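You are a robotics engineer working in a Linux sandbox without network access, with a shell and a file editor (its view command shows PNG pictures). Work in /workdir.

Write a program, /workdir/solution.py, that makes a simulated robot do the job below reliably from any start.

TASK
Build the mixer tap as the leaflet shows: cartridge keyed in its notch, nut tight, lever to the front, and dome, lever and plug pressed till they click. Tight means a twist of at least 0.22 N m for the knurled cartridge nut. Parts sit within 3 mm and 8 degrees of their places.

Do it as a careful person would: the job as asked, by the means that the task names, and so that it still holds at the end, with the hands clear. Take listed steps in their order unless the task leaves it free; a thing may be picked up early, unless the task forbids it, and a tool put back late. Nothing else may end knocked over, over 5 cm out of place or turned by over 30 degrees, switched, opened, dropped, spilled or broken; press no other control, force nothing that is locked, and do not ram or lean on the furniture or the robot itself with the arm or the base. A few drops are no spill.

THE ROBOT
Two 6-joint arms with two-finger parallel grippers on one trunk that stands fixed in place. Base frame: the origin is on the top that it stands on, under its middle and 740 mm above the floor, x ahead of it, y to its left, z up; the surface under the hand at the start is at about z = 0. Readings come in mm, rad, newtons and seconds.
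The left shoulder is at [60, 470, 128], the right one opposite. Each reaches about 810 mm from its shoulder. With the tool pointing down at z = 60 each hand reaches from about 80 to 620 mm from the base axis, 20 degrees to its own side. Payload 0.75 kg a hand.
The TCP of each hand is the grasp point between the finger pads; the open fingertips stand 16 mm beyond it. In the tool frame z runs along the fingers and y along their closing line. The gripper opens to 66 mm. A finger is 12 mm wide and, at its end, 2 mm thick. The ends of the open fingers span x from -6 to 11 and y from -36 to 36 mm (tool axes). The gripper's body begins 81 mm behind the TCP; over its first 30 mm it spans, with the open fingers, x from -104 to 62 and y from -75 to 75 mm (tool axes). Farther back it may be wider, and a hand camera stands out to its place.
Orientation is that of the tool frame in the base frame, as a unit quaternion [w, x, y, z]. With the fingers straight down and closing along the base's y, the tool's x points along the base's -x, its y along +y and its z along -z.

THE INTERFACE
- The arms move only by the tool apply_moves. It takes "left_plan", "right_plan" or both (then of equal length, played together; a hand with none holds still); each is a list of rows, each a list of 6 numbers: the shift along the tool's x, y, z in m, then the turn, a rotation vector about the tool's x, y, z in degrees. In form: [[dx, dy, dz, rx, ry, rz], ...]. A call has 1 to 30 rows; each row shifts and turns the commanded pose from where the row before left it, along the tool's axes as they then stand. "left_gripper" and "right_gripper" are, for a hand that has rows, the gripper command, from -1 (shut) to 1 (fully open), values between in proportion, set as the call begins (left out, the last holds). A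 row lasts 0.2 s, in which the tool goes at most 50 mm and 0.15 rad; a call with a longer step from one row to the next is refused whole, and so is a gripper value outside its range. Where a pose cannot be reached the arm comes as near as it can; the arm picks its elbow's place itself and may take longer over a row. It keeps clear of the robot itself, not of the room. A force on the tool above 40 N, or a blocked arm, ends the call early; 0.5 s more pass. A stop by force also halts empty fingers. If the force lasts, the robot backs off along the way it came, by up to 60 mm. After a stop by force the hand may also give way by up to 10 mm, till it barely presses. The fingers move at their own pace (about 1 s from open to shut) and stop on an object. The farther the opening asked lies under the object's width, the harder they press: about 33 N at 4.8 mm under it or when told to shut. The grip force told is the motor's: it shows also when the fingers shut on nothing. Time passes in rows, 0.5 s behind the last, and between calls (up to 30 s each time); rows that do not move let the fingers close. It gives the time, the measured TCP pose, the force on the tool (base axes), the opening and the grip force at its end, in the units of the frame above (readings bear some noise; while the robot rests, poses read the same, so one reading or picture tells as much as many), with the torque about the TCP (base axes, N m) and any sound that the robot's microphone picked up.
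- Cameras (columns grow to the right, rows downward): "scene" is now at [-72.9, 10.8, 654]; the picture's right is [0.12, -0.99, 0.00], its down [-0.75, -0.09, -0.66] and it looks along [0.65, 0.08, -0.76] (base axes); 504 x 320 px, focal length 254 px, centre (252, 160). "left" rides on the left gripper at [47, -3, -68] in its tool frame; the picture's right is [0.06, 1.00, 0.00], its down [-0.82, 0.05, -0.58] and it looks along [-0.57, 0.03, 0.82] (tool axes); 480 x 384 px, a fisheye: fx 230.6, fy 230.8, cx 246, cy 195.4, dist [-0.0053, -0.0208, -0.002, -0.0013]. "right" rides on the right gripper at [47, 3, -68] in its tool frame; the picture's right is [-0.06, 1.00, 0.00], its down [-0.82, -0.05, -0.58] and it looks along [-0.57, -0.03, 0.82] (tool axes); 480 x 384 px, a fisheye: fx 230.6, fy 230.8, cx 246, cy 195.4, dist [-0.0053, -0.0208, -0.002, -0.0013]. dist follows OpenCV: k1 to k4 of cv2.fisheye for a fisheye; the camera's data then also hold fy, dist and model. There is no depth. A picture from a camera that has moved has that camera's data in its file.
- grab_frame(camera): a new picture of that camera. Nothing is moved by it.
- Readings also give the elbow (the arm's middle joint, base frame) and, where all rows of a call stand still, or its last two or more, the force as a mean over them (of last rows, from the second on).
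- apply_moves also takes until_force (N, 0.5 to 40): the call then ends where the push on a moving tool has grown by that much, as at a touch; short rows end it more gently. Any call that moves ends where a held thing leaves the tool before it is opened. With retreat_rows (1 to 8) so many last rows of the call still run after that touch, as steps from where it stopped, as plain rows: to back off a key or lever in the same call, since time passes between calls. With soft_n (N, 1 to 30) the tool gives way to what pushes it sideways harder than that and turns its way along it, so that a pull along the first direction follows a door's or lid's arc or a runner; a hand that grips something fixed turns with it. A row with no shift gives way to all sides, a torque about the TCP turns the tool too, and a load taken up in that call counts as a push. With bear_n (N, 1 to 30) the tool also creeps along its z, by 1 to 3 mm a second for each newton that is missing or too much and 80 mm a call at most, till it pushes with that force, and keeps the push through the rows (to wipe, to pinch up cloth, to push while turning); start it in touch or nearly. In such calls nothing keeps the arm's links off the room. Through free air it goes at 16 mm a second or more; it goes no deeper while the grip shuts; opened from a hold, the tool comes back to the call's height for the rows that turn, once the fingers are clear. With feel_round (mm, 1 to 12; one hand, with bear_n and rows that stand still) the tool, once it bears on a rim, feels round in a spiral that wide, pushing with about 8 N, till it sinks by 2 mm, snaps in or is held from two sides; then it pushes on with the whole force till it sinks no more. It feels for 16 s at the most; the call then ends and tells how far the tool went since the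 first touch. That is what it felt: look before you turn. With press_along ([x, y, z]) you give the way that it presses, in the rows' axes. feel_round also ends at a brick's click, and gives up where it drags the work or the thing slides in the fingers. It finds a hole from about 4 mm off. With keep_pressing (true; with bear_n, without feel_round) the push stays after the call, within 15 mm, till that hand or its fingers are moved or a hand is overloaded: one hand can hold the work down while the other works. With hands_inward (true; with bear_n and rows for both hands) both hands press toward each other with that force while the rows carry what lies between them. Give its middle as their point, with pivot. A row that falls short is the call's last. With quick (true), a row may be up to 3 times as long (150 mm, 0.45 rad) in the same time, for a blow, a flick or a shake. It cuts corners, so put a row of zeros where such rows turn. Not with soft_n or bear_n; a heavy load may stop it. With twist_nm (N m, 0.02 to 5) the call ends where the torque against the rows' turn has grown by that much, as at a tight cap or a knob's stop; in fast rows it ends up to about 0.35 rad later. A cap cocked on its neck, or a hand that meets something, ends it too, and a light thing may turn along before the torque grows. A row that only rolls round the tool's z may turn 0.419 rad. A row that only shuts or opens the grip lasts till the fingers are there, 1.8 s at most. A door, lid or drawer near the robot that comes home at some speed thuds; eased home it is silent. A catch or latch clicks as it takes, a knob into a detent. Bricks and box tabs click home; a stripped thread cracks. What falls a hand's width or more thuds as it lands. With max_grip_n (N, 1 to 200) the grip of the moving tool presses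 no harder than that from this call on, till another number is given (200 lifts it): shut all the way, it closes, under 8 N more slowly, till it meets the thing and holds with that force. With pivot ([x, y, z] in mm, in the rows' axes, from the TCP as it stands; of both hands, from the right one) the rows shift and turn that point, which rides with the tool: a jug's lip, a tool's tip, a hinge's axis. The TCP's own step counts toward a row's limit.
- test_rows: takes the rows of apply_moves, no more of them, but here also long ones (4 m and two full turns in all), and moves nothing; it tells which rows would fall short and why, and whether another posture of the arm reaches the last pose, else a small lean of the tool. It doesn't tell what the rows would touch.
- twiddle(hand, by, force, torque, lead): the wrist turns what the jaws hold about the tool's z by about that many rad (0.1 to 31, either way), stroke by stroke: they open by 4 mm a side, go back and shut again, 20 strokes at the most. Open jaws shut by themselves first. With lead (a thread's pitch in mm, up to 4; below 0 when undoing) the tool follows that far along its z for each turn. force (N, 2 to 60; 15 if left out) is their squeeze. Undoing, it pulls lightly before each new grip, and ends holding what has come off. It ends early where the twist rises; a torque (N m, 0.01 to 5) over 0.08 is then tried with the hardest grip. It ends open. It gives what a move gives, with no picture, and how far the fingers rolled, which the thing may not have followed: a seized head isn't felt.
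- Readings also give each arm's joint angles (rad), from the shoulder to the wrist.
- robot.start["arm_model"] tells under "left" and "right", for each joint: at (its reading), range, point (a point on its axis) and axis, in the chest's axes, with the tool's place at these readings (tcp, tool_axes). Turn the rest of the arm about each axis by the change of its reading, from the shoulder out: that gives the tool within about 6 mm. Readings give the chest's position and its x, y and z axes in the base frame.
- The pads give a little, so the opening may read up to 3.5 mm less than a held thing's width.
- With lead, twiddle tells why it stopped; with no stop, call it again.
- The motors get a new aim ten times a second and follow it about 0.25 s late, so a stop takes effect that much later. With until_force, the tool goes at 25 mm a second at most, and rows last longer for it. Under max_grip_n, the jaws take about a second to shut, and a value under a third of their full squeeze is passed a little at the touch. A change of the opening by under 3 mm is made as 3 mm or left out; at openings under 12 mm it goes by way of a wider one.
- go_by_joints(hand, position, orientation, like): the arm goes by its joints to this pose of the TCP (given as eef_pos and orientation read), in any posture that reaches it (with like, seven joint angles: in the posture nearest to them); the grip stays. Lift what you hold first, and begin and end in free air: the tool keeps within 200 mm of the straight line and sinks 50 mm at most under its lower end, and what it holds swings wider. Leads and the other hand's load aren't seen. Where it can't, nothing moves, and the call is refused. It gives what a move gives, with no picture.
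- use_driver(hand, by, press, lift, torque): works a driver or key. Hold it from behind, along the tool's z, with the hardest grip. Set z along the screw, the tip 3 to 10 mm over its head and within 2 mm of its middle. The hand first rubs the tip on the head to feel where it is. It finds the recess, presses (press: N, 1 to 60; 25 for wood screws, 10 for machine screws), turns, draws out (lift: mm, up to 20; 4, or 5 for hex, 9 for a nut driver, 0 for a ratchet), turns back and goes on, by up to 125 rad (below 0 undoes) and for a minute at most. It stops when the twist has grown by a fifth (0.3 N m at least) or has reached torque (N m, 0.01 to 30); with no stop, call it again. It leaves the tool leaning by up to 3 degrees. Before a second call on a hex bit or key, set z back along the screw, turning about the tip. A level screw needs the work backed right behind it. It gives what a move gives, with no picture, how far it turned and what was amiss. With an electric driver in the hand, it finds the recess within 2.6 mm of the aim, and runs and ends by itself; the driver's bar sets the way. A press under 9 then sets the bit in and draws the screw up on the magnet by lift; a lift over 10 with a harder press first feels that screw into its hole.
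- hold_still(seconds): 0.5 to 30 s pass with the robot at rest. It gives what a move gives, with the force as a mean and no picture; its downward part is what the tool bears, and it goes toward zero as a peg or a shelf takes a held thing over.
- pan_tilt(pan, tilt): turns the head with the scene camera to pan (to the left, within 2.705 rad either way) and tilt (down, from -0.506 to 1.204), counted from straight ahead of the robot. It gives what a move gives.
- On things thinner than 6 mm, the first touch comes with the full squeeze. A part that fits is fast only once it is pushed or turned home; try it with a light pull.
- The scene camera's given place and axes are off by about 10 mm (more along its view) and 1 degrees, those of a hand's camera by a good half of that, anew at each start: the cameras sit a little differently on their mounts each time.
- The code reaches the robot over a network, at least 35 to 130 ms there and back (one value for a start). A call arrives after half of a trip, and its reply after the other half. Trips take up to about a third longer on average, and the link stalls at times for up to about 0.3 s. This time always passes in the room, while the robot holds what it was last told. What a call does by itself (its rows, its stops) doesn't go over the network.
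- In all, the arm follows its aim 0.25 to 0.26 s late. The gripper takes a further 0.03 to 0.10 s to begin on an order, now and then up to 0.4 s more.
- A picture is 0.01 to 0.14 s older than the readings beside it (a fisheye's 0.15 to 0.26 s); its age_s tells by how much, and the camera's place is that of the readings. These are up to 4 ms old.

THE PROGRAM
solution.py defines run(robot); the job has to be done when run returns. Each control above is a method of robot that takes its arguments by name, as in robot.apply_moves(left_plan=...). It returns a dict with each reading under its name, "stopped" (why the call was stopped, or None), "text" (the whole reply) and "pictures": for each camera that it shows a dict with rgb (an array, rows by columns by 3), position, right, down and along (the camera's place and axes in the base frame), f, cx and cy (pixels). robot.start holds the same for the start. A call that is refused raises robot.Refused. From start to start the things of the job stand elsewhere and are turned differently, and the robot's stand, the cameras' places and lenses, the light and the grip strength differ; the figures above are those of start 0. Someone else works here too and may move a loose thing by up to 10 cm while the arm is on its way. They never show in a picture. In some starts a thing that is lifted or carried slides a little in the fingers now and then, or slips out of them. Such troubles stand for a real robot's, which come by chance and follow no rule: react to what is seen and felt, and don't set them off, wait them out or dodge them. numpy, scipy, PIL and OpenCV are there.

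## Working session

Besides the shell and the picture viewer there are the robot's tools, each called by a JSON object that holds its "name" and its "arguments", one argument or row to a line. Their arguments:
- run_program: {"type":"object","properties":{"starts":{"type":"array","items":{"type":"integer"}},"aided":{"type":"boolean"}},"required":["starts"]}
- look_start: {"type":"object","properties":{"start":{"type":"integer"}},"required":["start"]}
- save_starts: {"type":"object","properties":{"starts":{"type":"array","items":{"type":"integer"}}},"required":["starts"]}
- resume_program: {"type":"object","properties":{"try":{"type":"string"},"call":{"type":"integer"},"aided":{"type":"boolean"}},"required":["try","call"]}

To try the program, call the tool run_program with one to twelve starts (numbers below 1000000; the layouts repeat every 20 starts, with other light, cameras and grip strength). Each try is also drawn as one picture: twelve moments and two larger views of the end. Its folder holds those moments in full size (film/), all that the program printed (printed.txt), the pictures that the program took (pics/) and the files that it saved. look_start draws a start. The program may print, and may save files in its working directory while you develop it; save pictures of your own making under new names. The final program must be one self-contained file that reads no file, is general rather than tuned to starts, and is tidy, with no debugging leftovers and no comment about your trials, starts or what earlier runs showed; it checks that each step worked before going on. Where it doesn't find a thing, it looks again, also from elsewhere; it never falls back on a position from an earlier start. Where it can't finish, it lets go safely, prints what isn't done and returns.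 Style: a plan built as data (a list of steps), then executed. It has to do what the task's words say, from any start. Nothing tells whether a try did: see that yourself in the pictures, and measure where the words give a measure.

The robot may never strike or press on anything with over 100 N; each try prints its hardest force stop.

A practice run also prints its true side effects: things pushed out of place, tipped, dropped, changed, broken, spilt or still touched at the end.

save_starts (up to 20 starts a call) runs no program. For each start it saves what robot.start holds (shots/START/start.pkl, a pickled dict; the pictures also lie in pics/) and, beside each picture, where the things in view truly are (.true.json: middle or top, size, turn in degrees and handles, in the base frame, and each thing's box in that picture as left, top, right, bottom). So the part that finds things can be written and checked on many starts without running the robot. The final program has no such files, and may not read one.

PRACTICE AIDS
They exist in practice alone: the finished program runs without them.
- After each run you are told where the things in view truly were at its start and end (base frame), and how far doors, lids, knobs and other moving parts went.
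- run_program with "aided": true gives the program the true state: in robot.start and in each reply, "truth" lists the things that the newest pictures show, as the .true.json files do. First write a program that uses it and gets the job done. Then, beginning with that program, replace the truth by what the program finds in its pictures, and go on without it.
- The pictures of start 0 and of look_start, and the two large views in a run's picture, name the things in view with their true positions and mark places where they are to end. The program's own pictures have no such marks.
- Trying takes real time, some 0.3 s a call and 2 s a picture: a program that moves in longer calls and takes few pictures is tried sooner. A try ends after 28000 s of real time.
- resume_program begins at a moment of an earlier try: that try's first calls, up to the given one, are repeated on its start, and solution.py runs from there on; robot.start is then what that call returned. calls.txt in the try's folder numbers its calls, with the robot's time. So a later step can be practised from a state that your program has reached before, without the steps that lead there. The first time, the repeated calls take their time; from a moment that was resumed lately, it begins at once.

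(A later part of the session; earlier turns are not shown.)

{"name": "run_program", "arguments": {
  "starts": [159,168,152,164,153,157,150,161,163,166]
}}

```text
start 159: the program ran to its end; ended at 656 s after 502 calls; force stops 0; side effects: none; picture: runs/059_start159/film.png
truly, at the start (base frame, mm): black base ring middle [245.0, 145.0, 26.0], turned -90.0 degrees; white slide ring middle [245.0, 240.0, 23.0], turned -90.0 degrees; white slide ring middle [330.0, 200.0, 23.0], turned -90.0 degrees; swivel spout middle [420.0, 187.0, 60.0], turned 90.0 degrees; blue tap cartridge middle [259.0, -135.0, 47.0], turned -89.0 degrees; knurled cartridge nut middle [245.0, -210.0, 22.0], turned -90.0 degrees; chrome dome middle [330.0, -125.0, 35.0], turned -90.0 degrees; tap lever middle [420.0, -93.0, 37.0], turned 0.0 degrees; red lever plug middle [317.0, -218.0, 19.0], turned 37.0 degrees; tap body middle [275.0, 10.0, 68.0], turned -90.0 degrees; tap parts board middle [330.0, 10.0, 28.0], turned -90.0 degrees; mixer tap leaflet middle [636.0, 42.0, 133.0], turned -94.0 degrees; folded blue t-shirt middle [391.0, -447.0, 29.0], turned -89.0 degrees; folded blue t-shirt middle [397.0, -443.0, 9.0], turned -91.0 degrees; blue work t-shirt middle [378.0, 479.0, 54.0], its own corners (two of the hem, then the upper outer ends) [[467.0, 449.0, 2.0], [418.0, 468.0, 1.0], [481.0, 540.0, 16.0], [451.0, 522.0, 5.0]], the middle of its top edge [349.0, 484.0, 98.0], 10% lying open
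truly, at the end (base frame, mm): black base ring middle [275.0, 10.0, 30.0], turned -92.0 degrees; white slide ring middle [276.0, 10.0, 95.0], turned -93.0 degrees; white slide ring middle [275.0, 10.0, 39.0], turned -92.0 degrees; swivel spout middle [274.0, -61.0, 84.0], turned -91.0 degrees; chrome dome middle [275.0, 10.0, 122.0], turned -82.0 degrees; tap lever middle [238.0, 11.0, 167.0], turned -91.0 degrees; red lever plug middle [275.0, 10.0, 173.0], turned 59.0 degrees; blue work t-shirt middle [378.0, 479.0, 54.0], its own corners (two of the hem, then the upper outer ends) [[467.0, 449.0, 2.0], [418.0, 468.0, 1.0], [481.0, 540.0, 16.0], [451.0, 522.0, 5.0]], the middle of its top edge [349.0, 484.0, 98.0], 10% lying open; folded blue t-shirt middle [391.0, -447.0, 29.0], turned -89.0 degrees; folded blue t-shirt middle [397.0, -443.0, 9.0], turned -91.0 degrees; tap body middle [275.0, 10.0, 68.0], turned -90.0 degrees; tap parts board middle [330.0, 10.0, 28.0], turned -90.0 degrees

start 168: the program ran to its end; ended at 706 s after 536 calls; force stops 0; side effects: none; picture: runs/059_start168/film.png
truly, at the start (base frame, mm): black base ring middle [245.0, 145.0, 26.0], turned -90.0 degrees; white slide ring middle [245.0, 240.0, 23.0], turned -90.0 degrees; white slide ring middle [330.0, 200.0, 23.0], turned -90.0 degrees; swivel spout middle [420.0, 187.0, 60.0], turned 90.0 degrees; blue tap cartridge middle [244.0, -116.0, 47.0], turned -55.0 degrees; knurled cartridge nut middle [256.0, -194.0, 22.0], turned -73.0 degrees; chrome dome middle [330.0, -125.0, 35.0], turned -90.0 degrees; tap lever middle [420.0, -93.0, 37.0], turned 0.0 degrees; red lever plug middle [330.0, -215.0, 19.0], turned -90.0 degrees; tap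 body middle [275.0, 10.0, 68.0], turned -90.0 degrees; tap parts board middle [330.0, 10.0, 28.0], turned -90.0 degrees; mixer tap leaflet middle [582.0, 72.0, 133.0], turned -90.0 degrees; folded blue t-shirt middle [391.0, -447.0, 29.0], turned -89.0 degrees; folded blue t-shirt middle [397.0, -443.0, 9.0], turned -91.0 degrees; blue work t-shirt middle [378.0, 479.0, 54.0], its own corners (two of the hem, then the upper outer ends) [[467.0, 449.0, 2.0], [418.0, 468.0, 1.0], [481.0, 540.0, 16.0], [451.0, 522.0, 5.0]], the middle of its top edge [349.0, 484.0, 98.0], 10% lying open
truly, at the end (base frame, mm): black base ring middle [275.0, 11.0, 30.0], turned -93.0 degrees; white slide ring middle [275.0, 10.0, 95.0], turned -92.0 degrees; white slide ring middle [275.0, 11.0, 39.0], turned -76.0 degrees; swivel spout middle [274.0, -61.0, 84.0], turned -91.0 degrees; chrome dome middle [275.0, 11.0, 122.0], turned -78.0 degrees; tap lever middle [238.0, 11.0, 167.0], turned -90.0 degrees; red lever plug middle [275.0, 11.0, 173.0], turned -62.0 degrees; blue work t-shirt middle [378.0, 479.0, 54.0], its own corners (two of the hem, then the upper outer ends) [[467.0, 449.0, 2.0], [418.0, 468.0, 1.0], [481.0, 540.0, 16.0], [451.0, 522.0, 5.0]], the middle of its top edge [349.0, 484.0, 98.0], 10% lying open; folded blue t-shirt middle [391.0, -447.0, 29.0], turned -89.0 degrees; folded blue t-shirt middle [397.0, -443.0, 9.0], turned -91.0 degrees; tap body middle [275.0, 11.0, 68.0], turned -90.0 degrees; tap parts board middle [330.0, 10.0, 28.0], turned -90.0 degrees

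start 152: the program ran to its end; ended at 627 s after 478 calls; force stops 0; side effects: none; picture: runs/059_start152/film.png
truly, at the start (base frame, mm): black base ring middle [245.0, 195.0, 26.0], turned -90.0 degrees; white slide ring middle [245.0, 290.0, 23.0], turned -90.0 degrees; white slide ring middle [330.0, 250.0, 23.0], turned -90.0 degrees; swivel spout middle [420.0, 237.0, 60.0], turned 90.0 degrees; blue tap cartridge middle [244.0, -66.0, 47.0], turned -55.0 degrees; knurled cartridge nut middle [245.0, -160.0, 22.0], turned -90.0 degrees; chrome dome middle [330.0, -75.0, 35.0], turned -90.0 degrees; tap lever middle [420.0, -43.0, 37.0], turned 0.0 degrees; red lever plug middle [336.0, -159.0, 19.0], turned 77.0 degrees; tap body middle [275.0, 60.0, 68.0], turned -90.0 degrees; tap parts board middle [330.0, 60.0, 28.0], turned -90.0 degrees; mixer tap leaflet middle [591.0, 21.0, 133.0], turned -95.0 degrees; folded blue t-shirt middle [391.0, -397.0, 29.0], turned -89.0 degrees; folded blue t-shirt middle [397.0, -393.0, 9.0], turned -91.0 degrees; blue work t-shirt middle [378.0, 529.0, 54.0], its own corners (two of the hem, then the upper outer ends) [[467.0, 499.0, 2.0], [418.0, 518.0, 1.0], [481.0, 590.0, 16.0], [451.0, 572.0, 5.0]], the middle of its top edge [349.0, 534.0, 98.0], 10% lying open
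truly, at the end (base frame, mm): black base ring middle [275.0, 61.0, 30.0], turned -96.0 degrees; white slide ring middle [275.0, 60.0, 95.0], turned -85.0 degrees; white slide ring middle [275.0, 60.0, 39.0], turned -95.0 degrees; swivel spout middle [274.0, -11.0, 84.0], turned -90.0 degrees; chrome dome middle [275.0, 60.0, 122.0], turned -88.0 degrees; tap lever middle [237.0, 60.0, 167.0], turned -90.0 degrees; red lever plug middle [274.0, 60.0, 173.0], turned 100.0 degrees; blue work t-shirt middle [378.0, 529.0, 54.0], its own corners (two of the hem, then the upper outer ends) [[467.0, 499.0, 2.0], [418.0, 518.0, 1.0], [481.0, 590.0, 16.0], [451.0, 572.0, 5.0]], the middle of its top edge [349.0, 534.0, 98.0], 10% lying open; folded blue t-shirt middle [391.0, -397.0, 29.0], turned -89.0 degrees; folded blue t-shirt middle [397.0, -393.0, 9.0], turned -91.0 degrees; tap body middle [275.0, 60.0, 68.0], turned -90.0 degrees; tap parts board middle [330.0, 60.0, 28.0], turned -90.0 degrees

start 164: the program ran to its end; ended at 621 s after 475 calls; force stops 0; side effects: none; picture: runs/059_start164/film.png
truly, at the start (base frame, mm): black base ring middle [245.0, 95.0, 26.0], turned -90.0 degrees; white slide ring middle [245.0, 190.0, 23.0], turned -90.0 degrees; white slide ring middle [330.0, 150.0, 23.0], turned -90.0 degrees; swivel spout middle [420.0, 137.0, 60.0], turned 90.0 degrees; blue tap cartridge middle [233.0, -144.0, 47.0], turned -167.0 degrees; knurled cartridge nut middle [245.0, -260.0, 22.0], turned -90.0 degrees; chrome dome middle [320.0, -158.0, 35.0], turned -52.0 degrees; tap lever middle [420.0, -143.0, 37.0], turned 0.0 degrees; red lever plug middle [335.0, -246.0, 19.0], turned 59.0 degrees; tap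 body middle [275.0, -40.0, 68.0], turned -90.0 degrees; tap parts board middle [330.0, -40.0, 28.0], turned -90.0 degrees; mixer tap leaflet middle [640.0, -6.0, 133.0], turned -88.0 degrees; blue work t-shirt middle [378.0, 429.0, 54.0], its own corners (two of the hem, then the upper outer ends) [[467.0, 399.0, 2.0], [418.0, 418.0, 1.0], [481.0, 490.0, 16.0], [451.0, 472.0, 5.0]], the middle of its top edge [348.0, 434.0, 98.0], 10% lying open; folded blue t-shirt middle [391.0, -497.0, 29.0], turned -89.0 degrees; folded blue t-shirt middle [397.0, -493.0, 9.0], turned -91.0 degrees
truly, at the end (base frame, mm): black base ring middle [276.0, -40.0, 30.0], turned -89.0 degrees; white slide ring middle [276.0, -40.0, 95.0], turned -93.0 degrees; white slide ring middle [276.0, -40.0, 39.0], turned -89.0 degrees; swivel spout middle [274.0, -111.0, 84.0], turned -91.0 degrees; blue tap cartridge middle [274.0, -39.0, 126.0], turned -91.0 degrees; knurled cartridge nut middle [275.0, -40.0, 125.0], turned -145.0 degrees; chrome dome middle [275.0, -40.0, 122.0], turned -39.0 degrees; tap lever middle [238.0, -40.0, 167.0], turned -89.0 degrees; red lever plug middle [275.0, -39.0, 173.0], turned 90.0 degrees; blue work t-shirt middle [378.0, 429.0, 54.0], its own corners (two of the hem, then the upper outer ends) [[467.0, 399.0, 2.0], [418.0, 418.0, 1.0], [481.0, 490.0, 16.0], [451.0, 472.0, 5.0]], the middle of its top edge [348.0, 434.0, 98.0], 10% lying open; folded blue t-shirt middle [391.0, -497.0, 29.0], turned -89.0 degrees; folded blue t-shirt middle [397.0, -493.0, 9.0], turned -91.0 degrees; tap body middle [275.0, -40.0, 68.0], turned -90.0 degrees; tap parts board middle [330.0, -40.0, 28.0], turned -90.0 degrees

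start 153: the program ran to its end; ended at 711 s after 530 calls; force stops 0; side effects: none; picture: runs/059_start153/film.png
truly, at the start (base frame, mm): black base ring middle [245.0, 195.0, 26.0], turned -90.0 degrees; white slide ring middle [245.0, 290.0, 23.0], turned -90.0 degrees; white slide ring middle [330.0, 250.0, 23.0], turned -90.0 degrees; swivel spout middle [420.0, 237.0, 60.0], turned 90.0 degrees; blue tap cartridge middle [244.0, -66.0, 47.0], turned -55.0 degrees; knurled cartridge nut middle [245.0, -160.0, 22.0], turned -90.0 degrees; chrome dome middle [330.0, -75.0, 35.0], turned -90.0 degrees; tap lever middle [420.0, -43.0, 37.0], turned 0.0 degrees; red lever plug middle [330.0, -165.0, 19.0], turned -90.0 degrees; tap body middle [275.0, 60.0, 68.0], turned -90.0 degrees; tap parts board middle [330.0, 60.0, 28.0], turned -90.0 degrees; mixer tap leaflet middle [622.0, 80.0, 133.0], turned -89.0 degrees; folded blue t-shirt middle [391.0, -397.0, 29.0], turned -89.0 degrees; folded blue t-shirt middle [397.0, -393.0, 9.0], turned -91.0 degrees; blue work t-shirt middle [378.0, 529.0, 54.0], its own corners (two of the hem, then the upper outer ends) [[467.0, 499.0, 2.0], [418.0, 518.0, 1.0], [481.0, 590.0, 16.0], [451.0, 572.0, 5.0]], the middle of its top edge [349.0, 534.0, 98.0], 10% lying open
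truly, at the end (base frame, mm): black base ring middle [275.0, 59.0, 30.0], turned -91.0 degrees; white slide ring middle [275.0, 59.0, 95.0], turned -85.0 degrees; white slide ring middle [275.0, 60.0, 39.0], turned -61.0 degrees; swivel spout middle [274.0, -12.0, 84.0], turned -91.0 degrees; chrome dome middle [275.0, 60.0, 122.0], turned -90.0 degrees; tap lever middle [238.0, 59.0, 167.0], turned -89.0 degrees; red lever plug middle [275.0, 59.0, 173.0], turned -68.0 degrees; blue work t-shirt middle [378.0, 529.0, 54.0], its own corners (two of the hem, then the upper outer ends) [[467.0, 499.0, 2.0], [418.0, 518.0, 1.0], [481.0, 590.0, 16.0], [451.0, 572.0, 5.0]], the middle of its top edge [349.0, 534.0, 98.0], 10% lying open; folded blue t-shirt middle [391.0, -397.0, 29.0], turned -89.0 degrees; folded blue t-shirt middle [397.0, -393.0, 9.0], turned -91.0 degrees; tap body middle [275.0, 60.0, 68.0], turned -90.0 degrees; tap parts board middle [330.0, 60.0, 28.0], turned -90.0 degrees

start 157: the program ran to its end; ended at 711 s after 555 calls; force stops 0; side effects: none; picture: runs/059_start157/film.png
truly, at the start (base frame, mm): black base ring middle [245.0, 145.0, 26.0], turned -90.0 degrees; white slide ring middle [245.0, 240.0, 23.0], turned -90.0 degrees; white slide ring middle [330.0, 200.0, 23.0], turned -90.0 degrees; swivel spout middle [434.0, 164.0, 57.0], turned -103.0 degrees; blue tap cartridge middle [244.0, -116.0, 47.0], turned -55.0 degrees; knurled cartridge nut middle [245.0, -210.0, 22.0], turned -90.0 degrees; chrome dome middle [348.0, -133.0, 35.0], turned -180.0 degrees; tap lever middle [420.0, -93.0, 37.0], turned 0.0 degrees; red lever plug middle [330.0, -215.0, 19.0], turned -90.0 degrees;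 tap body middle [275.0, 10.0, 68.0], turned -90.0 degrees; tap parts board middle [330.0, 10.0, 28.0], turned -90.0 degrees; mixer tap leaflet middle [613.0, -8.0, 133.0], turned -90.0 degrees; folded blue t-shirt middle [391.0, -447.0, 29.0], turned -89.0 degrees; folded blue t-shirt middle [397.0, -443.0, 9.0], turned -91.0 degrees; blue work t-shirt middle [378.0, 479.0, 54.0], its own corners (two of the hem, then the upper outer ends) [[467.0, 449.0, 2.0], [418.0, 468.0, 1.0], [481.0, 540.0, 16.0], [451.0, 522.0, 5.0]], the middle of its top edge [349.0, 484.0, 98.0], 10% lying open
truly, at the end (base frame, mm): black base ring middle [276.0, 10.0, 30.0], turned -90.0 degrees; white slide ring middle [276.0, 10.0, 95.0], turned -107.0 degrees; white slide ring middle [276.0, 10.0, 39.0], turned -90.0 degrees; swivel spout middle [274.0, -61.0, 84.0], turned -91.0 degrees; chrome dome middle [275.0, 10.0, 122.0], turned -168.0 degrees; tap lever middle [238.0, 12.0, 167.0], turned -92.0 degrees; red lever plug middle [275.0, 11.0, 173.0], turned -67.0 degrees; blue work t-shirt middle [378.0, 479.0, 54.0], its own corners (two of the hem, then the upper outer ends) [[467.0, 449.0, 2.0], [418.0, 468.0, 1.0], [481.0, 540.0, 16.0], [451.0, 522.0, 5.0]], the middle of its top edge [349.0, 484.0, 98.0], 10% lying open; folded blue t-shirt middle [391.0, -447.0, 29.0], turned -89.0 degrees; folded blue t-shirt middle [397.0, -443.0, 9.0], turned -91.0 degrees; tap body middle [275.0, 10.0, 68.0], turned -90.0 degrees; tap parts board middle [330.0, 10.0, 28.0], turned -90.0 degrees

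start 150: the program ran to its end; ended at 665 s after 491 calls; force stops 1, the hardest at 40 N; side effects: none; picture: runs/059_start150/film.png
truly, at the start (base frame, mm): black base ring middle [245.0, 95.0, 26.0], turned -90.0 degrees; white slide ring middle [245.0, 190.0, 23.0], turned -90.0 degrees; white slide ring middle [330.0, 150.0, 23.0], turned -90.0 degrees; swivel spout middle [420.0, 137.0, 60.0], turned 90.0 degrees; blue tap cartridge middle [226.0, -174.0, 47.0], turned 144.0 degrees; knurled cartridge nut middle [245.0, -260.0, 22.0], turned -90.0 degrees; chrome dome middle [330.0, -175.0, 35.0], turned -90.0 degrees; tap lever middle [420.0, -143.0, 37.0], turned 0.0 degrees; red lever plug middle [330.0, -265.0, 19.0], turned -90.0 degrees; tap body middle [275.0, -40.0, 68.0], turned -90.0 degrees; tap parts board middle [330.0, -40.0, 28.0], turned -90.0 degrees; mixer tap leaflet middle [650.0, 31.0, 133.0], turned -89.0 degrees; blue work t-shirt middle [378.0, 429.0, 54.0], its own corners (two of the hem, then the upper outer ends) [[467.0, 399.0, 2.0], [418.0, 418.0, 1.0], [481.0, 490.0, 16.0], [451.0, 472.0, 5.0]], the middle of its top edge [348.0, 434.0, 98.0], 10% lying open; folded blue t-shirt middle [391.0, -497.0, 29.0], turned -89.0 degrees; folded blue t-shirt middle [397.0, -493.0, 9.0], turned -91.0 degrees
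truly, at the end (base frame, mm): black base ring middle [274.0, -41.0, 30.0], turned -82.0 degrees; white slide ring middle [274.0, -42.0, 95.0], turned -91.0 degrees; white slide ring middle [274.0, -41.0, 39.0], turned -62.0 degrees; swivel spout middle [273.0, -112.0, 84.0], turned -90.0 degrees; blue tap cartridge middle [272.0, -41.0, 126.0], turned -90.0 degrees; chrome dome middle [274.0, -41.0, 122.0], turned -72.0 degrees; tap lever middle [237.0, -41.0, 167.0], turned -89.0 degrees; red lever plug middle [274.0, -41.0, 173.0], turned -60.0 degrees; blue work t-shirt middle [378.0, 429.0, 54.0], its own corners (two of the hem, then the upper outer ends) [[467.0, 399.0, 2.0], [418.0, 418.0, 1.0], [481.0, 490.0, 16.0], [451.0, 472.0, 5.0]], the middle of its top edge [348.0, 434.0, 98.0], 10% lying open; folded blue t-shirt middle [391.0, -497.0, 29.0], turned -89.0 degrees; folded blue t-shirt middle [397.0, -493.0, 9.0], turned -91.0 degrees; tap body middle [274.0, -41.0, 68.0], turned -90.0 degrees; tap parts board middle [329.0, -41.0, 28.0], turned -90.0 degrees

start 161: the program ran to its end; ended at 653 s after 491 calls; force stops 0; side effects: none; picture: runs/059_start161/film.png
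truly, at the start (base frame, mm): black base ring middle [245.0, 145.0, 26.0], turned -90.0 degrees; white slide ring middle [245.0, 240.0, 23.0], turned -90.0 degrees; white slide ring middle [330.0, 200.0, 23.0], turned -90.0 degrees; swivel spout middle [420.0, 187.0, 60.0], turned 90.0 degrees; blue tap cartridge middle [244.0, -116.0, 47.0], turned -55.0 degrees; knurled cartridge nut middle [227.0, -204.0, 22.0], turned 39.0 degrees; chrome dome middle [330.0, -125.0, 35.0], turned -90.0 degrees; tap lever middle [420.0, -93.0, 37.0], turned 0.0 degrees; red lever plug middle [330.0, -215.0, 19.0], turned -90.0 degrees; tap body middle [275.0, 10.0, 68.0], turned -90.0 degrees; tap parts board middle [330.0, 10.0, 28.0], turned -90.0 degrees; mixer tap leaflet middle [602.0, 69.0, 133.0], turned -94.0 degrees; blue work t-shirt middle [378.0, 479.0, 54.0], its own corners (two of the hem, then the upper outer ends) [[467.0, 449.0, 2.0], [418.0, 468.0, 1.0], [481.0, 540.0, 16.0], [451.0, 522.0, 5.0]], the middle of its top edge [349.0, 484.0, 98.0], 10% lying open; folded blue t-shirt middle [391.0, -447.0, 29.0], turned -89.0 degrees; folded blue t-shirt middle [397.0, -443.0, 9.0], turned -91.0 degrees
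truly, at the end (base frame, mm): black base ring middle [275.0, 11.0, 30.0], turned -97.0 degrees; white slide ring middle [275.0, 11.0, 95.0], turned -101.0 degrees; white slide ring middle [275.0, 11.0, 39.0], turned -97.0 degrees; swivel spout middle [274.0, -60.0, 84.0], turned -91.0 degrees; chrome dome middle [275.0, 11.0, 122.0], turned -79.0 degrees; tap lever middle [237.0, 11.0, 167.0], turned -90.0 degrees; red lever plug middle [274.0, 11.0, 173.0], turned -68.0 degrees; blue work t-shirt middle [378.0, 479.0, 54.0], its own corners (two of the hem, then the upper outer ends) [[467.0, 449.0, 2.0], [418.0, 468.0, 1.0], [481.0, 540.0, 16.0], [451.0, 522.0, 5.0]], the middle of its top edge [349.0, 484.0, 98.0], 10% lying open; folded blue t-shirt middle [391.0, -447.0, 29.0], turned -89.0 degrees; folded blue t-shirt middle [397.0, -443.0, 9.0], turned -91.0 degrees; tap body middle [275.0, 11.0, 68.0], turned -90.0 degrees; tap parts board middle [330.0, 10.0, 28.0], turned -90.0 degrees

start 163: the program ran to its end; ended at 864 s after 611 calls; force stops 0; side effects: none; picture: runs/059_start163/film.png
truly, at the start (base frame, mm): black base ring middle [245.0, 145.0, 26.0], turned -90.0 degrees; white slide ring middle [245.0, 240.0, 23.0], turned -90.0 degrees; white slide ring middle [330.0, 200.0, 23.0], turned -90.0 degrees; swivel spout middle [420.0, 187.0, 60.0], turned 90.0 degrees; blue tap cartridge middle [244.0, -116.0, 47.0], turned -55.0 degrees; knurled cartridge nut middle [245.0, -210.0, 22.0], turned -90.0 degrees; chrome dome middle [318.0, -103.0, 35.0], turned -108.0 degrees; tap lever middle [420.0, -93.0, 37.0], turned 0.0 degrees; red lever plug middle [330.0, -215.0, 19.0], turned -90.0 degrees; tap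 body middle [275.0, 10.0, 68.0], turned -90.0 degrees; tap parts board middle [330.0, 10.0, 28.0], turned -90.0 degrees; mixer tap leaflet middle [642.0, 113.0, 133.0], turned -90.0 degrees; blue work t-shirt middle [378.0, 479.0, 54.0], its own corners (two of the hem, then the upper outer ends) [[467.0, 449.0, 2.0], [418.0, 468.0, 1.0], [481.0, 540.0, 16.0], [451.0, 522.0, 5.0]], the middle of its top edge [349.0, 484.0, 98.0], 10% lying open; folded blue t-shirt middle [391.0, -447.0, 29.0], turned -89.0 degrees; folded blue t-shirt middle [397.0, -443.0, 9.0], turned -91.0 degrees
truly, at the end (base frame, mm): black base ring middle [274.0, 11.0, 30.0], turned -96.0 degrees; white slide ring middle [274.0, 11.0, 95.0], turned -72.0 degrees; white slide ring middle [274.0, 12.0, 39.0], turned 40.0 degrees; swivel spout middle [273.0, -60.0, 84.0], turned -90.0 degrees; chrome dome middle [274.0, 11.0, 122.0], turned -91.0 degrees; tap lever middle [237.0, 12.0, 167.0], turned -91.0 degrees; red lever plug middle [274.0, 12.0, 173.0], turned -69.0 degrees; blue work t-shirt middle [378.0, 479.0, 54.0], its own corners (two of the hem, then the upper outer ends) [[467.0, 449.0, 2.0], [418.0, 468.0, 1.0], [481.0, 540.0, 16.0], [451.0, 522.0, 5.0]], the middle of its top edge [349.0, 484.0, 98.0], 10% lying open; folded blue t-shirt middle [391.0, -447.0, 29.0], turned -89.0 degrees; folded blue t-shirt middle [397.0, -443.0, 9.0], turned -91.0 degrees; tap body middle [274.0, 11.0, 68.0], turned -90.0 degrees; tap parts board middle [330.0, 10.0, 28.0], turned -90.0 degrees
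white ring: the white ring is not in the hand as it should be
dome: the dome is no longer where it was

start 166: the program ran to its end; ended at 732 s after 531 calls; force stops 0; side effects: none; picture: runs/059_start166/film.png
truly, at the start (base frame, mm): black base ring middle [245.0, 145.0, 26.0], turned -90.0 degrees; white slide ring middle [245.0, 240.0, 23.0], turned -90.0 degrees; white slide ring middle [330.0, 200.0, 23.0], turned -90.0 degrees; swivel spout middle [425.0, 219.0, 52.0], turned -103.0 degrees; blue tap cartridge middle [244.0, -116.0, 47.0], turned -55.0 degrees; knurled cartridge nut middle [252.0, -218.0, 22.0], turned -166.0 degrees; chrome dome middle [330.0, -125.0, 35.0], turned -90.0 degrees; tap lever middle [420.0, -93.0, 38.0], turned 0.0 degrees; red lever plug middle [330.0, -215.0, 19.0], turned -90.0 degrees; tap body middle [275.0, 10.0, 68.0], turned -90.0 degrees; tap parts board middle [330.0, 10.0, 28.0], turned -90.0 degrees; folded blue t-shirt middle [391.0, -447.0, 29.0], turned -89.0 degrees; mixer tap leaflet middle [615.0, -27.0, 133.0], turned -92.0 degrees; folded blue t-shirt middle [397.0, -443.0, 9.0], turned -91.0 degrees; blue work t-shirt middle [378.0, 479.0, 54.0], its own corners (two of the hem, then the upper outer ends) [[467.0, 449.0, 2.0], [418.0, 468.0, 1.0], [481.0, 540.0, 16.0], [451.0, 522.0, 5.0]], the middle of its top edge [349.0, 484.0, 98.0], 10% lying open
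truly, at the end (base frame, mm): black base ring middle [275.0, 11.0, 30.0], turned -97.0 degrees; white slide ring middle [276.0, 10.0, 95.0], turned -101.0 degrees; white slide ring middle [275.0, 11.0, 39.0], turned -86.0 degrees; swivel spout middle [274.0, -61.0, 84.0], turned -91.0 degrees; chrome dome middle [275.0, 11.0, 122.0], turned -83.0 degrees; tap lever middle [238.0, 10.0, 167.0], turned -89.0 degrees; red lever plug middle [275.0, 10.0, 173.0], turned -70.0 degrees; blue work t-shirt middle [378.0, 479.0, 54.0], its own corners (two of the hem, then the upper outer ends) [[467.0, 449.0, 2.0], [418.0, 468.0, 1.0], [481.0, 540.0, 16.0], [451.0, 522.0, 5.0]], the middle of its top edge [349.0, 484.0, 98.0], 10% lying open; folded blue t-shirt middle [391.0, -447.0, 29.0], turned -89.0 degrees; folded blue t-shirt middle [397.0, -443.0, 9.0], turned -91.0 degrees; tap body middle [275.0, 11.0, 68.0], turned -90.0 degrees; tap parts board middle [330.0, 10.0, 28.0], turned -90.0 degrees
```

```bash
cd /workdir && diff solution.py old/final_c.py && echo same && python -m py_compile solution.py && echo compiles && wc -l solution.py && grep -nE "open\(|truth|imwrite|pickle|np\.load|np\.save|\.save\(" solution.py; ls runs | tail -12; for d in runs/059_*; do echo "== $d"; tail -n 6 $d/printed.txt; done
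```

```text
same
compiles
2057 solution.py
057_start148
058_start148
059_start150
059_start152
059_start153
059_start157
059_start159
059_start161
059_start163
059_start164
059_start166
059_start168
== runs/059_start150
== runs/059_start152
== runs/059_start153
== runs/059_start157
== runs/059_start159
== runs/059_start161
== runs/059_start163
white ring: the white ring is not in the hand as it should be
dome: the dome is no longer where it was
== runs/059_start164
== runs/059_start166
== runs/059_start168
```

View /workdir/runs/059_start163/film.png

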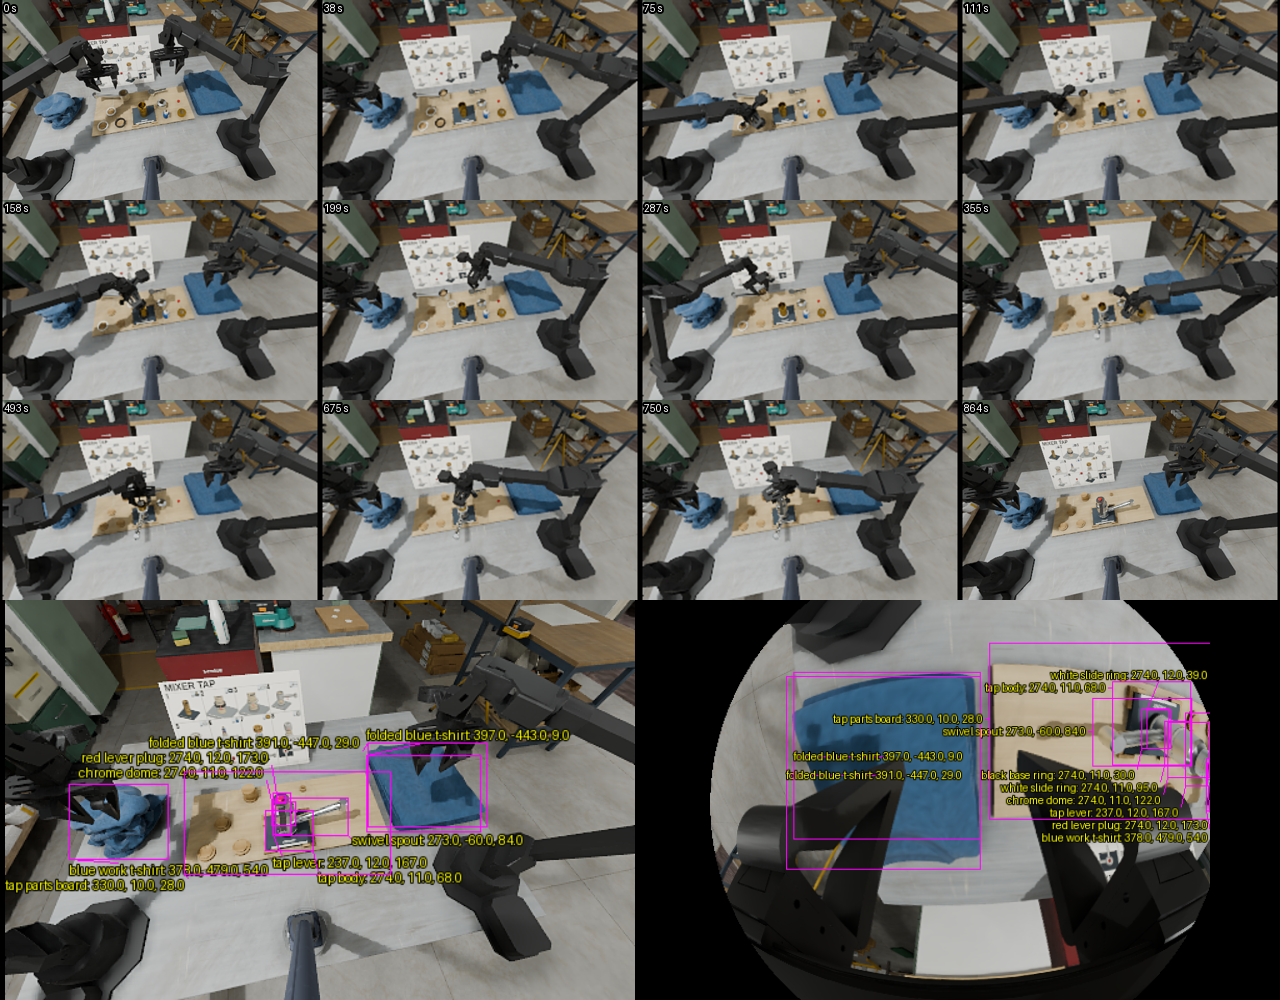

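```bash
cd /workdir && grep -nE -i "leaflet|point_spout|def point|PLAN" solution.py | head -30; sed -n 1,30p solution.py; ls; ls | grep -i leaf; find . -iname "*leaf*" | head
```

```text
5:outlines. PLAN lists the parts in the leaflet's order. Each is taken, lined up with the tap's
21:    """A step did not work out as planned."""
493:            self.read(self.robot.apply_moves(**{self.side + "_plan": batch}, **options))
730:    about z, and bars in the plane y = 0. change tells how colour changes at its contour;
1094:LEAFLET_FOOT = 212
1127:    """How far points stay from solids and from the leaflet."""
1128:    return min(gaps(points, solids).min(), (LEAFLET_FOOT + points @ [-1, 0, 0.42]).min())
1249:    def plan_route(self, arm, target):
1272:        path, last = self.plan_route(arm, target)
1350:        """Whether a part can lie there: before the leaflet, and clear of the robot and the known parts."""
1359:        return middle[0] < LEAFLET_FOOT + 25 and gaps(middle[None], self.own_solids())[0] > 5 and not any(doubles) \
1377:        places = grid(np.arange(-310, LEAFLET_FOOT + 35, 6 * shape.pace), span(400, 6 * shape.pace), [0])
1469:PLAN = [
1514:    """Builds the tap, one step of the plan after the other."""
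1565:    def plan_grip(self, step, part):
1639:    def plan_place(self, arm, part, hold, turn):
1664:            targets = (self.plan_place(arm, part, hold, turn) for _, turn in rests(part.shape, hold))
1677:    def plan_move(self, step, part):
1693:            if cost < least - 3 and self.plan_place(arm, part, hold, turn) is not None:
1699:        step = next(step for step in PLAN if step.name == part.name)
1700:        plan = self.plan_move(step, part)
1701:        if plan is None:
1703:        self.approach(step, part, *plan)
1704:        self.take(step, part, *plan, level=False)
1705:        self.put_down(plan[0])
1726:            plan = self.plan_grip(step, part)
1727:            if plan is None:
1730:            (arm, hold, end), yaw = plan, yaw_of(part.pose)
1882:    def point(self, step, part):
2044:    job, steps = Job(robot), list(PLAN)
"""Builds the mixer tap on its board with two soft arms and their hand cameras.

The board is found in the scene picture. Every picture of a hand's camera is fitted to the
board's edges, which tells where that hand truly is; parts are found by fitting their
outlines. PLAN lists the parts in the leaflet's order. Each is taken, lined up with the tap's
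axis, lowered, made fast and looked at again; after a mishap the board is surveyed anew.
"""
from collections import namedtuple
from contextlib import suppress
from itertools import product
from operator import itemgetter

import cv2
import numpy as np

UP = np.array([0.0, 0.0, 1.0])
BY_SCORE = itemgetter(0)


class Trouble(Exception):
    """A step did not work out as planned."""


class Stuck(Trouble):
    """A part is on the tap but does not go home."""


# ------------------------------------------------------------------ geometry
# Poses are 4 x 4 matrices in mm. Unless said otherwise they are given in the board
# frame: origin on the table under the tap body, x to the back, y to the left, z up.
__pycache__
dev
old
pics
runs
shots
solution.py
src
start0
```

View /workdir/start0/pics/000_scene.png

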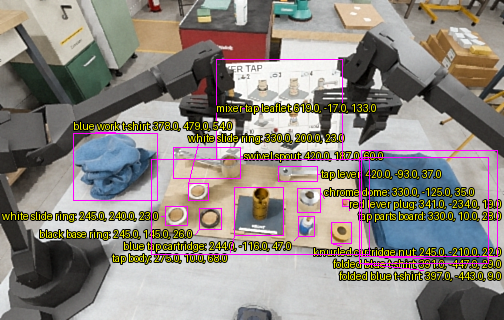

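```bash
cd /workdir && sed -n 1462,1490p solution.py; sed -n 1878,1915p solution.py; ls -t pics | tail -40; ls runs | head -8; ls runs/059_start163/film
```

```text
# grip: the radius at which the pads hold a part, and between which heights; side: how far
# round from the part's front the hand looks; lean: the best lean of the hand; yaws: how the
# part may be turned on the tap; way: the height of its underside where it first fits
# closely, and those through which it is lowered; seat: where it ends; top: the opening and
# the height at which the fingertips press on it; finish: what makes it fast.
Step = namedtuple("Step", "name grip sides lean yaws way seat top finish")
PLAN = [
    Step("black ring", (28.4, -1, 12), None, 15, None, (124, 119, 112, 98, 70, 48), 24, (48, 12), "slide"),
    Step("white ring", (28.4, -3.5, 6), None, 15, None, (124, 119, 112, 98, 70, 50), 36, (48, 6), "slide"),
    Step("spout", (28.6, 30, 50), (-125, -55, 55, 125), 15, (150, 165, 180, 195),
         (124, 119, 112, 98, 80, 60, 45), 42, (48, 50), "slide"),
    Step("white ring", (28.4, -3.5, 6), None, 15, None, (124, 119, 112, 105, 99), 92, (48, 6), "slide"),
    Step("cartridge", (17, 23, 40), (180,), 15, (180,), (124, 119, 112, 106, 104), 92, (14, 55), "seat"),
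    Step("nut", (24.5, 4, 19), None, 10, None, (132, 127, 123, 121), 116, None, "screw"),
    Step("dome", (29, 18, 36), None, 10, None, (135, 130, 122, 112, 104), 98.6, (32, 45.3), "click"),
    Step("lever", (20.7, 3, 24), (0, 180), 10, (180,), (162, 158, 155, 151), 148, (24, 24), "point"),
    Step("plug", (8.9, 5.5, 12), None, 10, None, (174.5, 172.5, 170, 168.5), 166, (0, 14.6), "click"),
]
# Which way a part on the tap is to point, and where the fingers go astride it (radius, height, width).
Aim = namedtuple("Aim", "name yaw radius height width")
SPOUT, LEVER = Aim("spout", 270, 122, 62, 21), Aim("lever", 180, 72, 38, 15)
# How hard (N) a part is pushed down while it is still held, by its finish.
PUSHES = {"click": (0, 4, 8, 12), "point": (0, 2)}
# How far (degrees) a heavy part is apt to tip between the pads; the arm needs reach to spare for it.
TIPPING = {"spout": 28, "lever": 16}
# Where to try again around the axis when a part catches on a rim.
SHIFTS = [(0, 0), (0, 0), *1.1 * heading(np.arange(0, 360, 90))[:, :2], *1.9 * heading(np.arange(45, 360, 90))[:, :2]]
NUT_TWIST = 0.42
            self.press(step, part, (0, 0, 4, 8, 12, 16, 20, 24, 28, 32, 36, 42))
        if not self.clicked():
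            raise Stuck(f"the {step.name} has not clicked")

    def point(self, step, part):
        """The lever locks to the cartridge as it clicks, so it is turned to the front first."""
        if not self.clicked():
            self.swivel(LEVER)
        self.click(step, part)
        off = abs(self.look_along(LEVER, part)[2] - LEVER.yaw)
        if off > 8:
            print(f"Not done: the lever has clicked home {off:.0f} degrees off the front.")

    def stroke(self, arm, z):
        """Turn the nut, whose underside is at z, by one roll of the wrist. It is run down under
        a light grip, which slips before the thread can strip. Tells whether it has come tight."""
        def roll(angle, **options):
            went = arm.play([np.r_[arm.command[:5], clockwise * angle]], rests=2, **options)
            if arm.width < 40 or np.linalg.norm(arm.tool()[:2, 3] - self.axis()) > 5:
                raise Trouble("the fingers have slipped off the nut")
            return went

        def twist():
            return arm.reply[arm.side + "_torque"][2]

        clockwise, most = -np.sign(arm.chain(arm.joints)[1][5, 5]), 0
        arm.play([np.r_[arm.command[:5], -2.8 * clockwise]], rests=2)
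        arm.go(hand_pose((*self.axis(), z + 19), yaw_of(arm.tool()) + 180, 0), within=1.2)
        arm.set_grip(0, max_grip_n=20)
        arm.push(raised(arm.tool(), -1), 1.5, arm.tool()[:3, 3])
        if not all(roll(angle, twist_nm=0.2) and twist() < 0.18 for angle in (-1, 0.8, 2.7)):
            arm.set_grip(0, max_grip_n=200)
            for _ in range(16):
                roll(clockwise * arm.command[5] + 0.012)
                most = max(most, twist())
                if most > NUT_TWIST:
                    break
        arm.set_grip(62, max_grip_n=200)
002_start4
003_start0
004_start0
005_start0
006_start1
006_start12
006_start7
007_start0
00_0s.png
01_38s.png
02_75s.png
03_111s.png
04_158s.png
05_199s.png
06_287s.png
07_355s.png
08_493s.png
09_675s.png
10_750s.png
11_864s.png
```

```bash
cd /workdir && python -c "
import cv2
im=cv2.imread('runs/059_start163/film/11_864s.png'); print(im.shape)
h,w=im.shape[:2]
c=im[int(h*.14):int(h*.5),int(w*.22):int(w*.52)]
cv2.imwrite('dev/leaflet_check.png',cv2.resize(c,None,fx=1100/c.shape[1],fy=1100/c.shape[1],interpolation=cv2.INTER_CUBIC))
"; ls dev/*.png | head -40
```

```text
(400, 640, 3)
dev/leaflet_check.png
```

View /workdir/dev/leaflet_check.png

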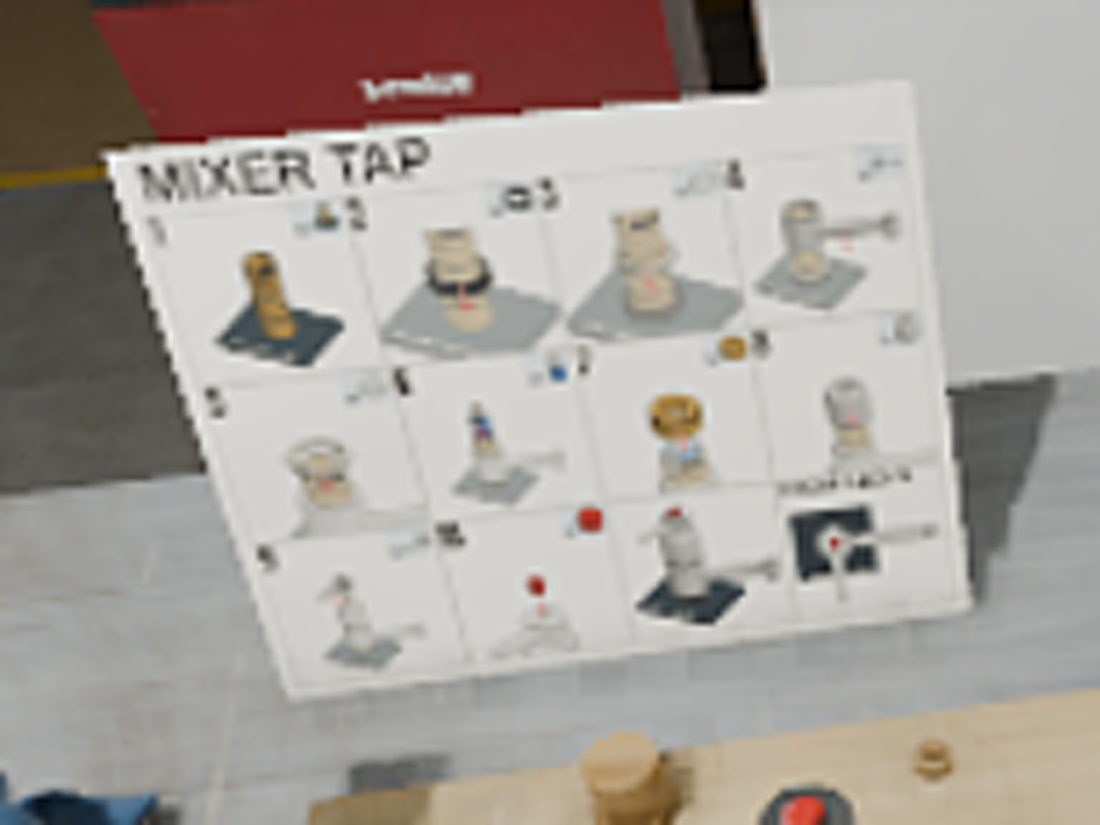

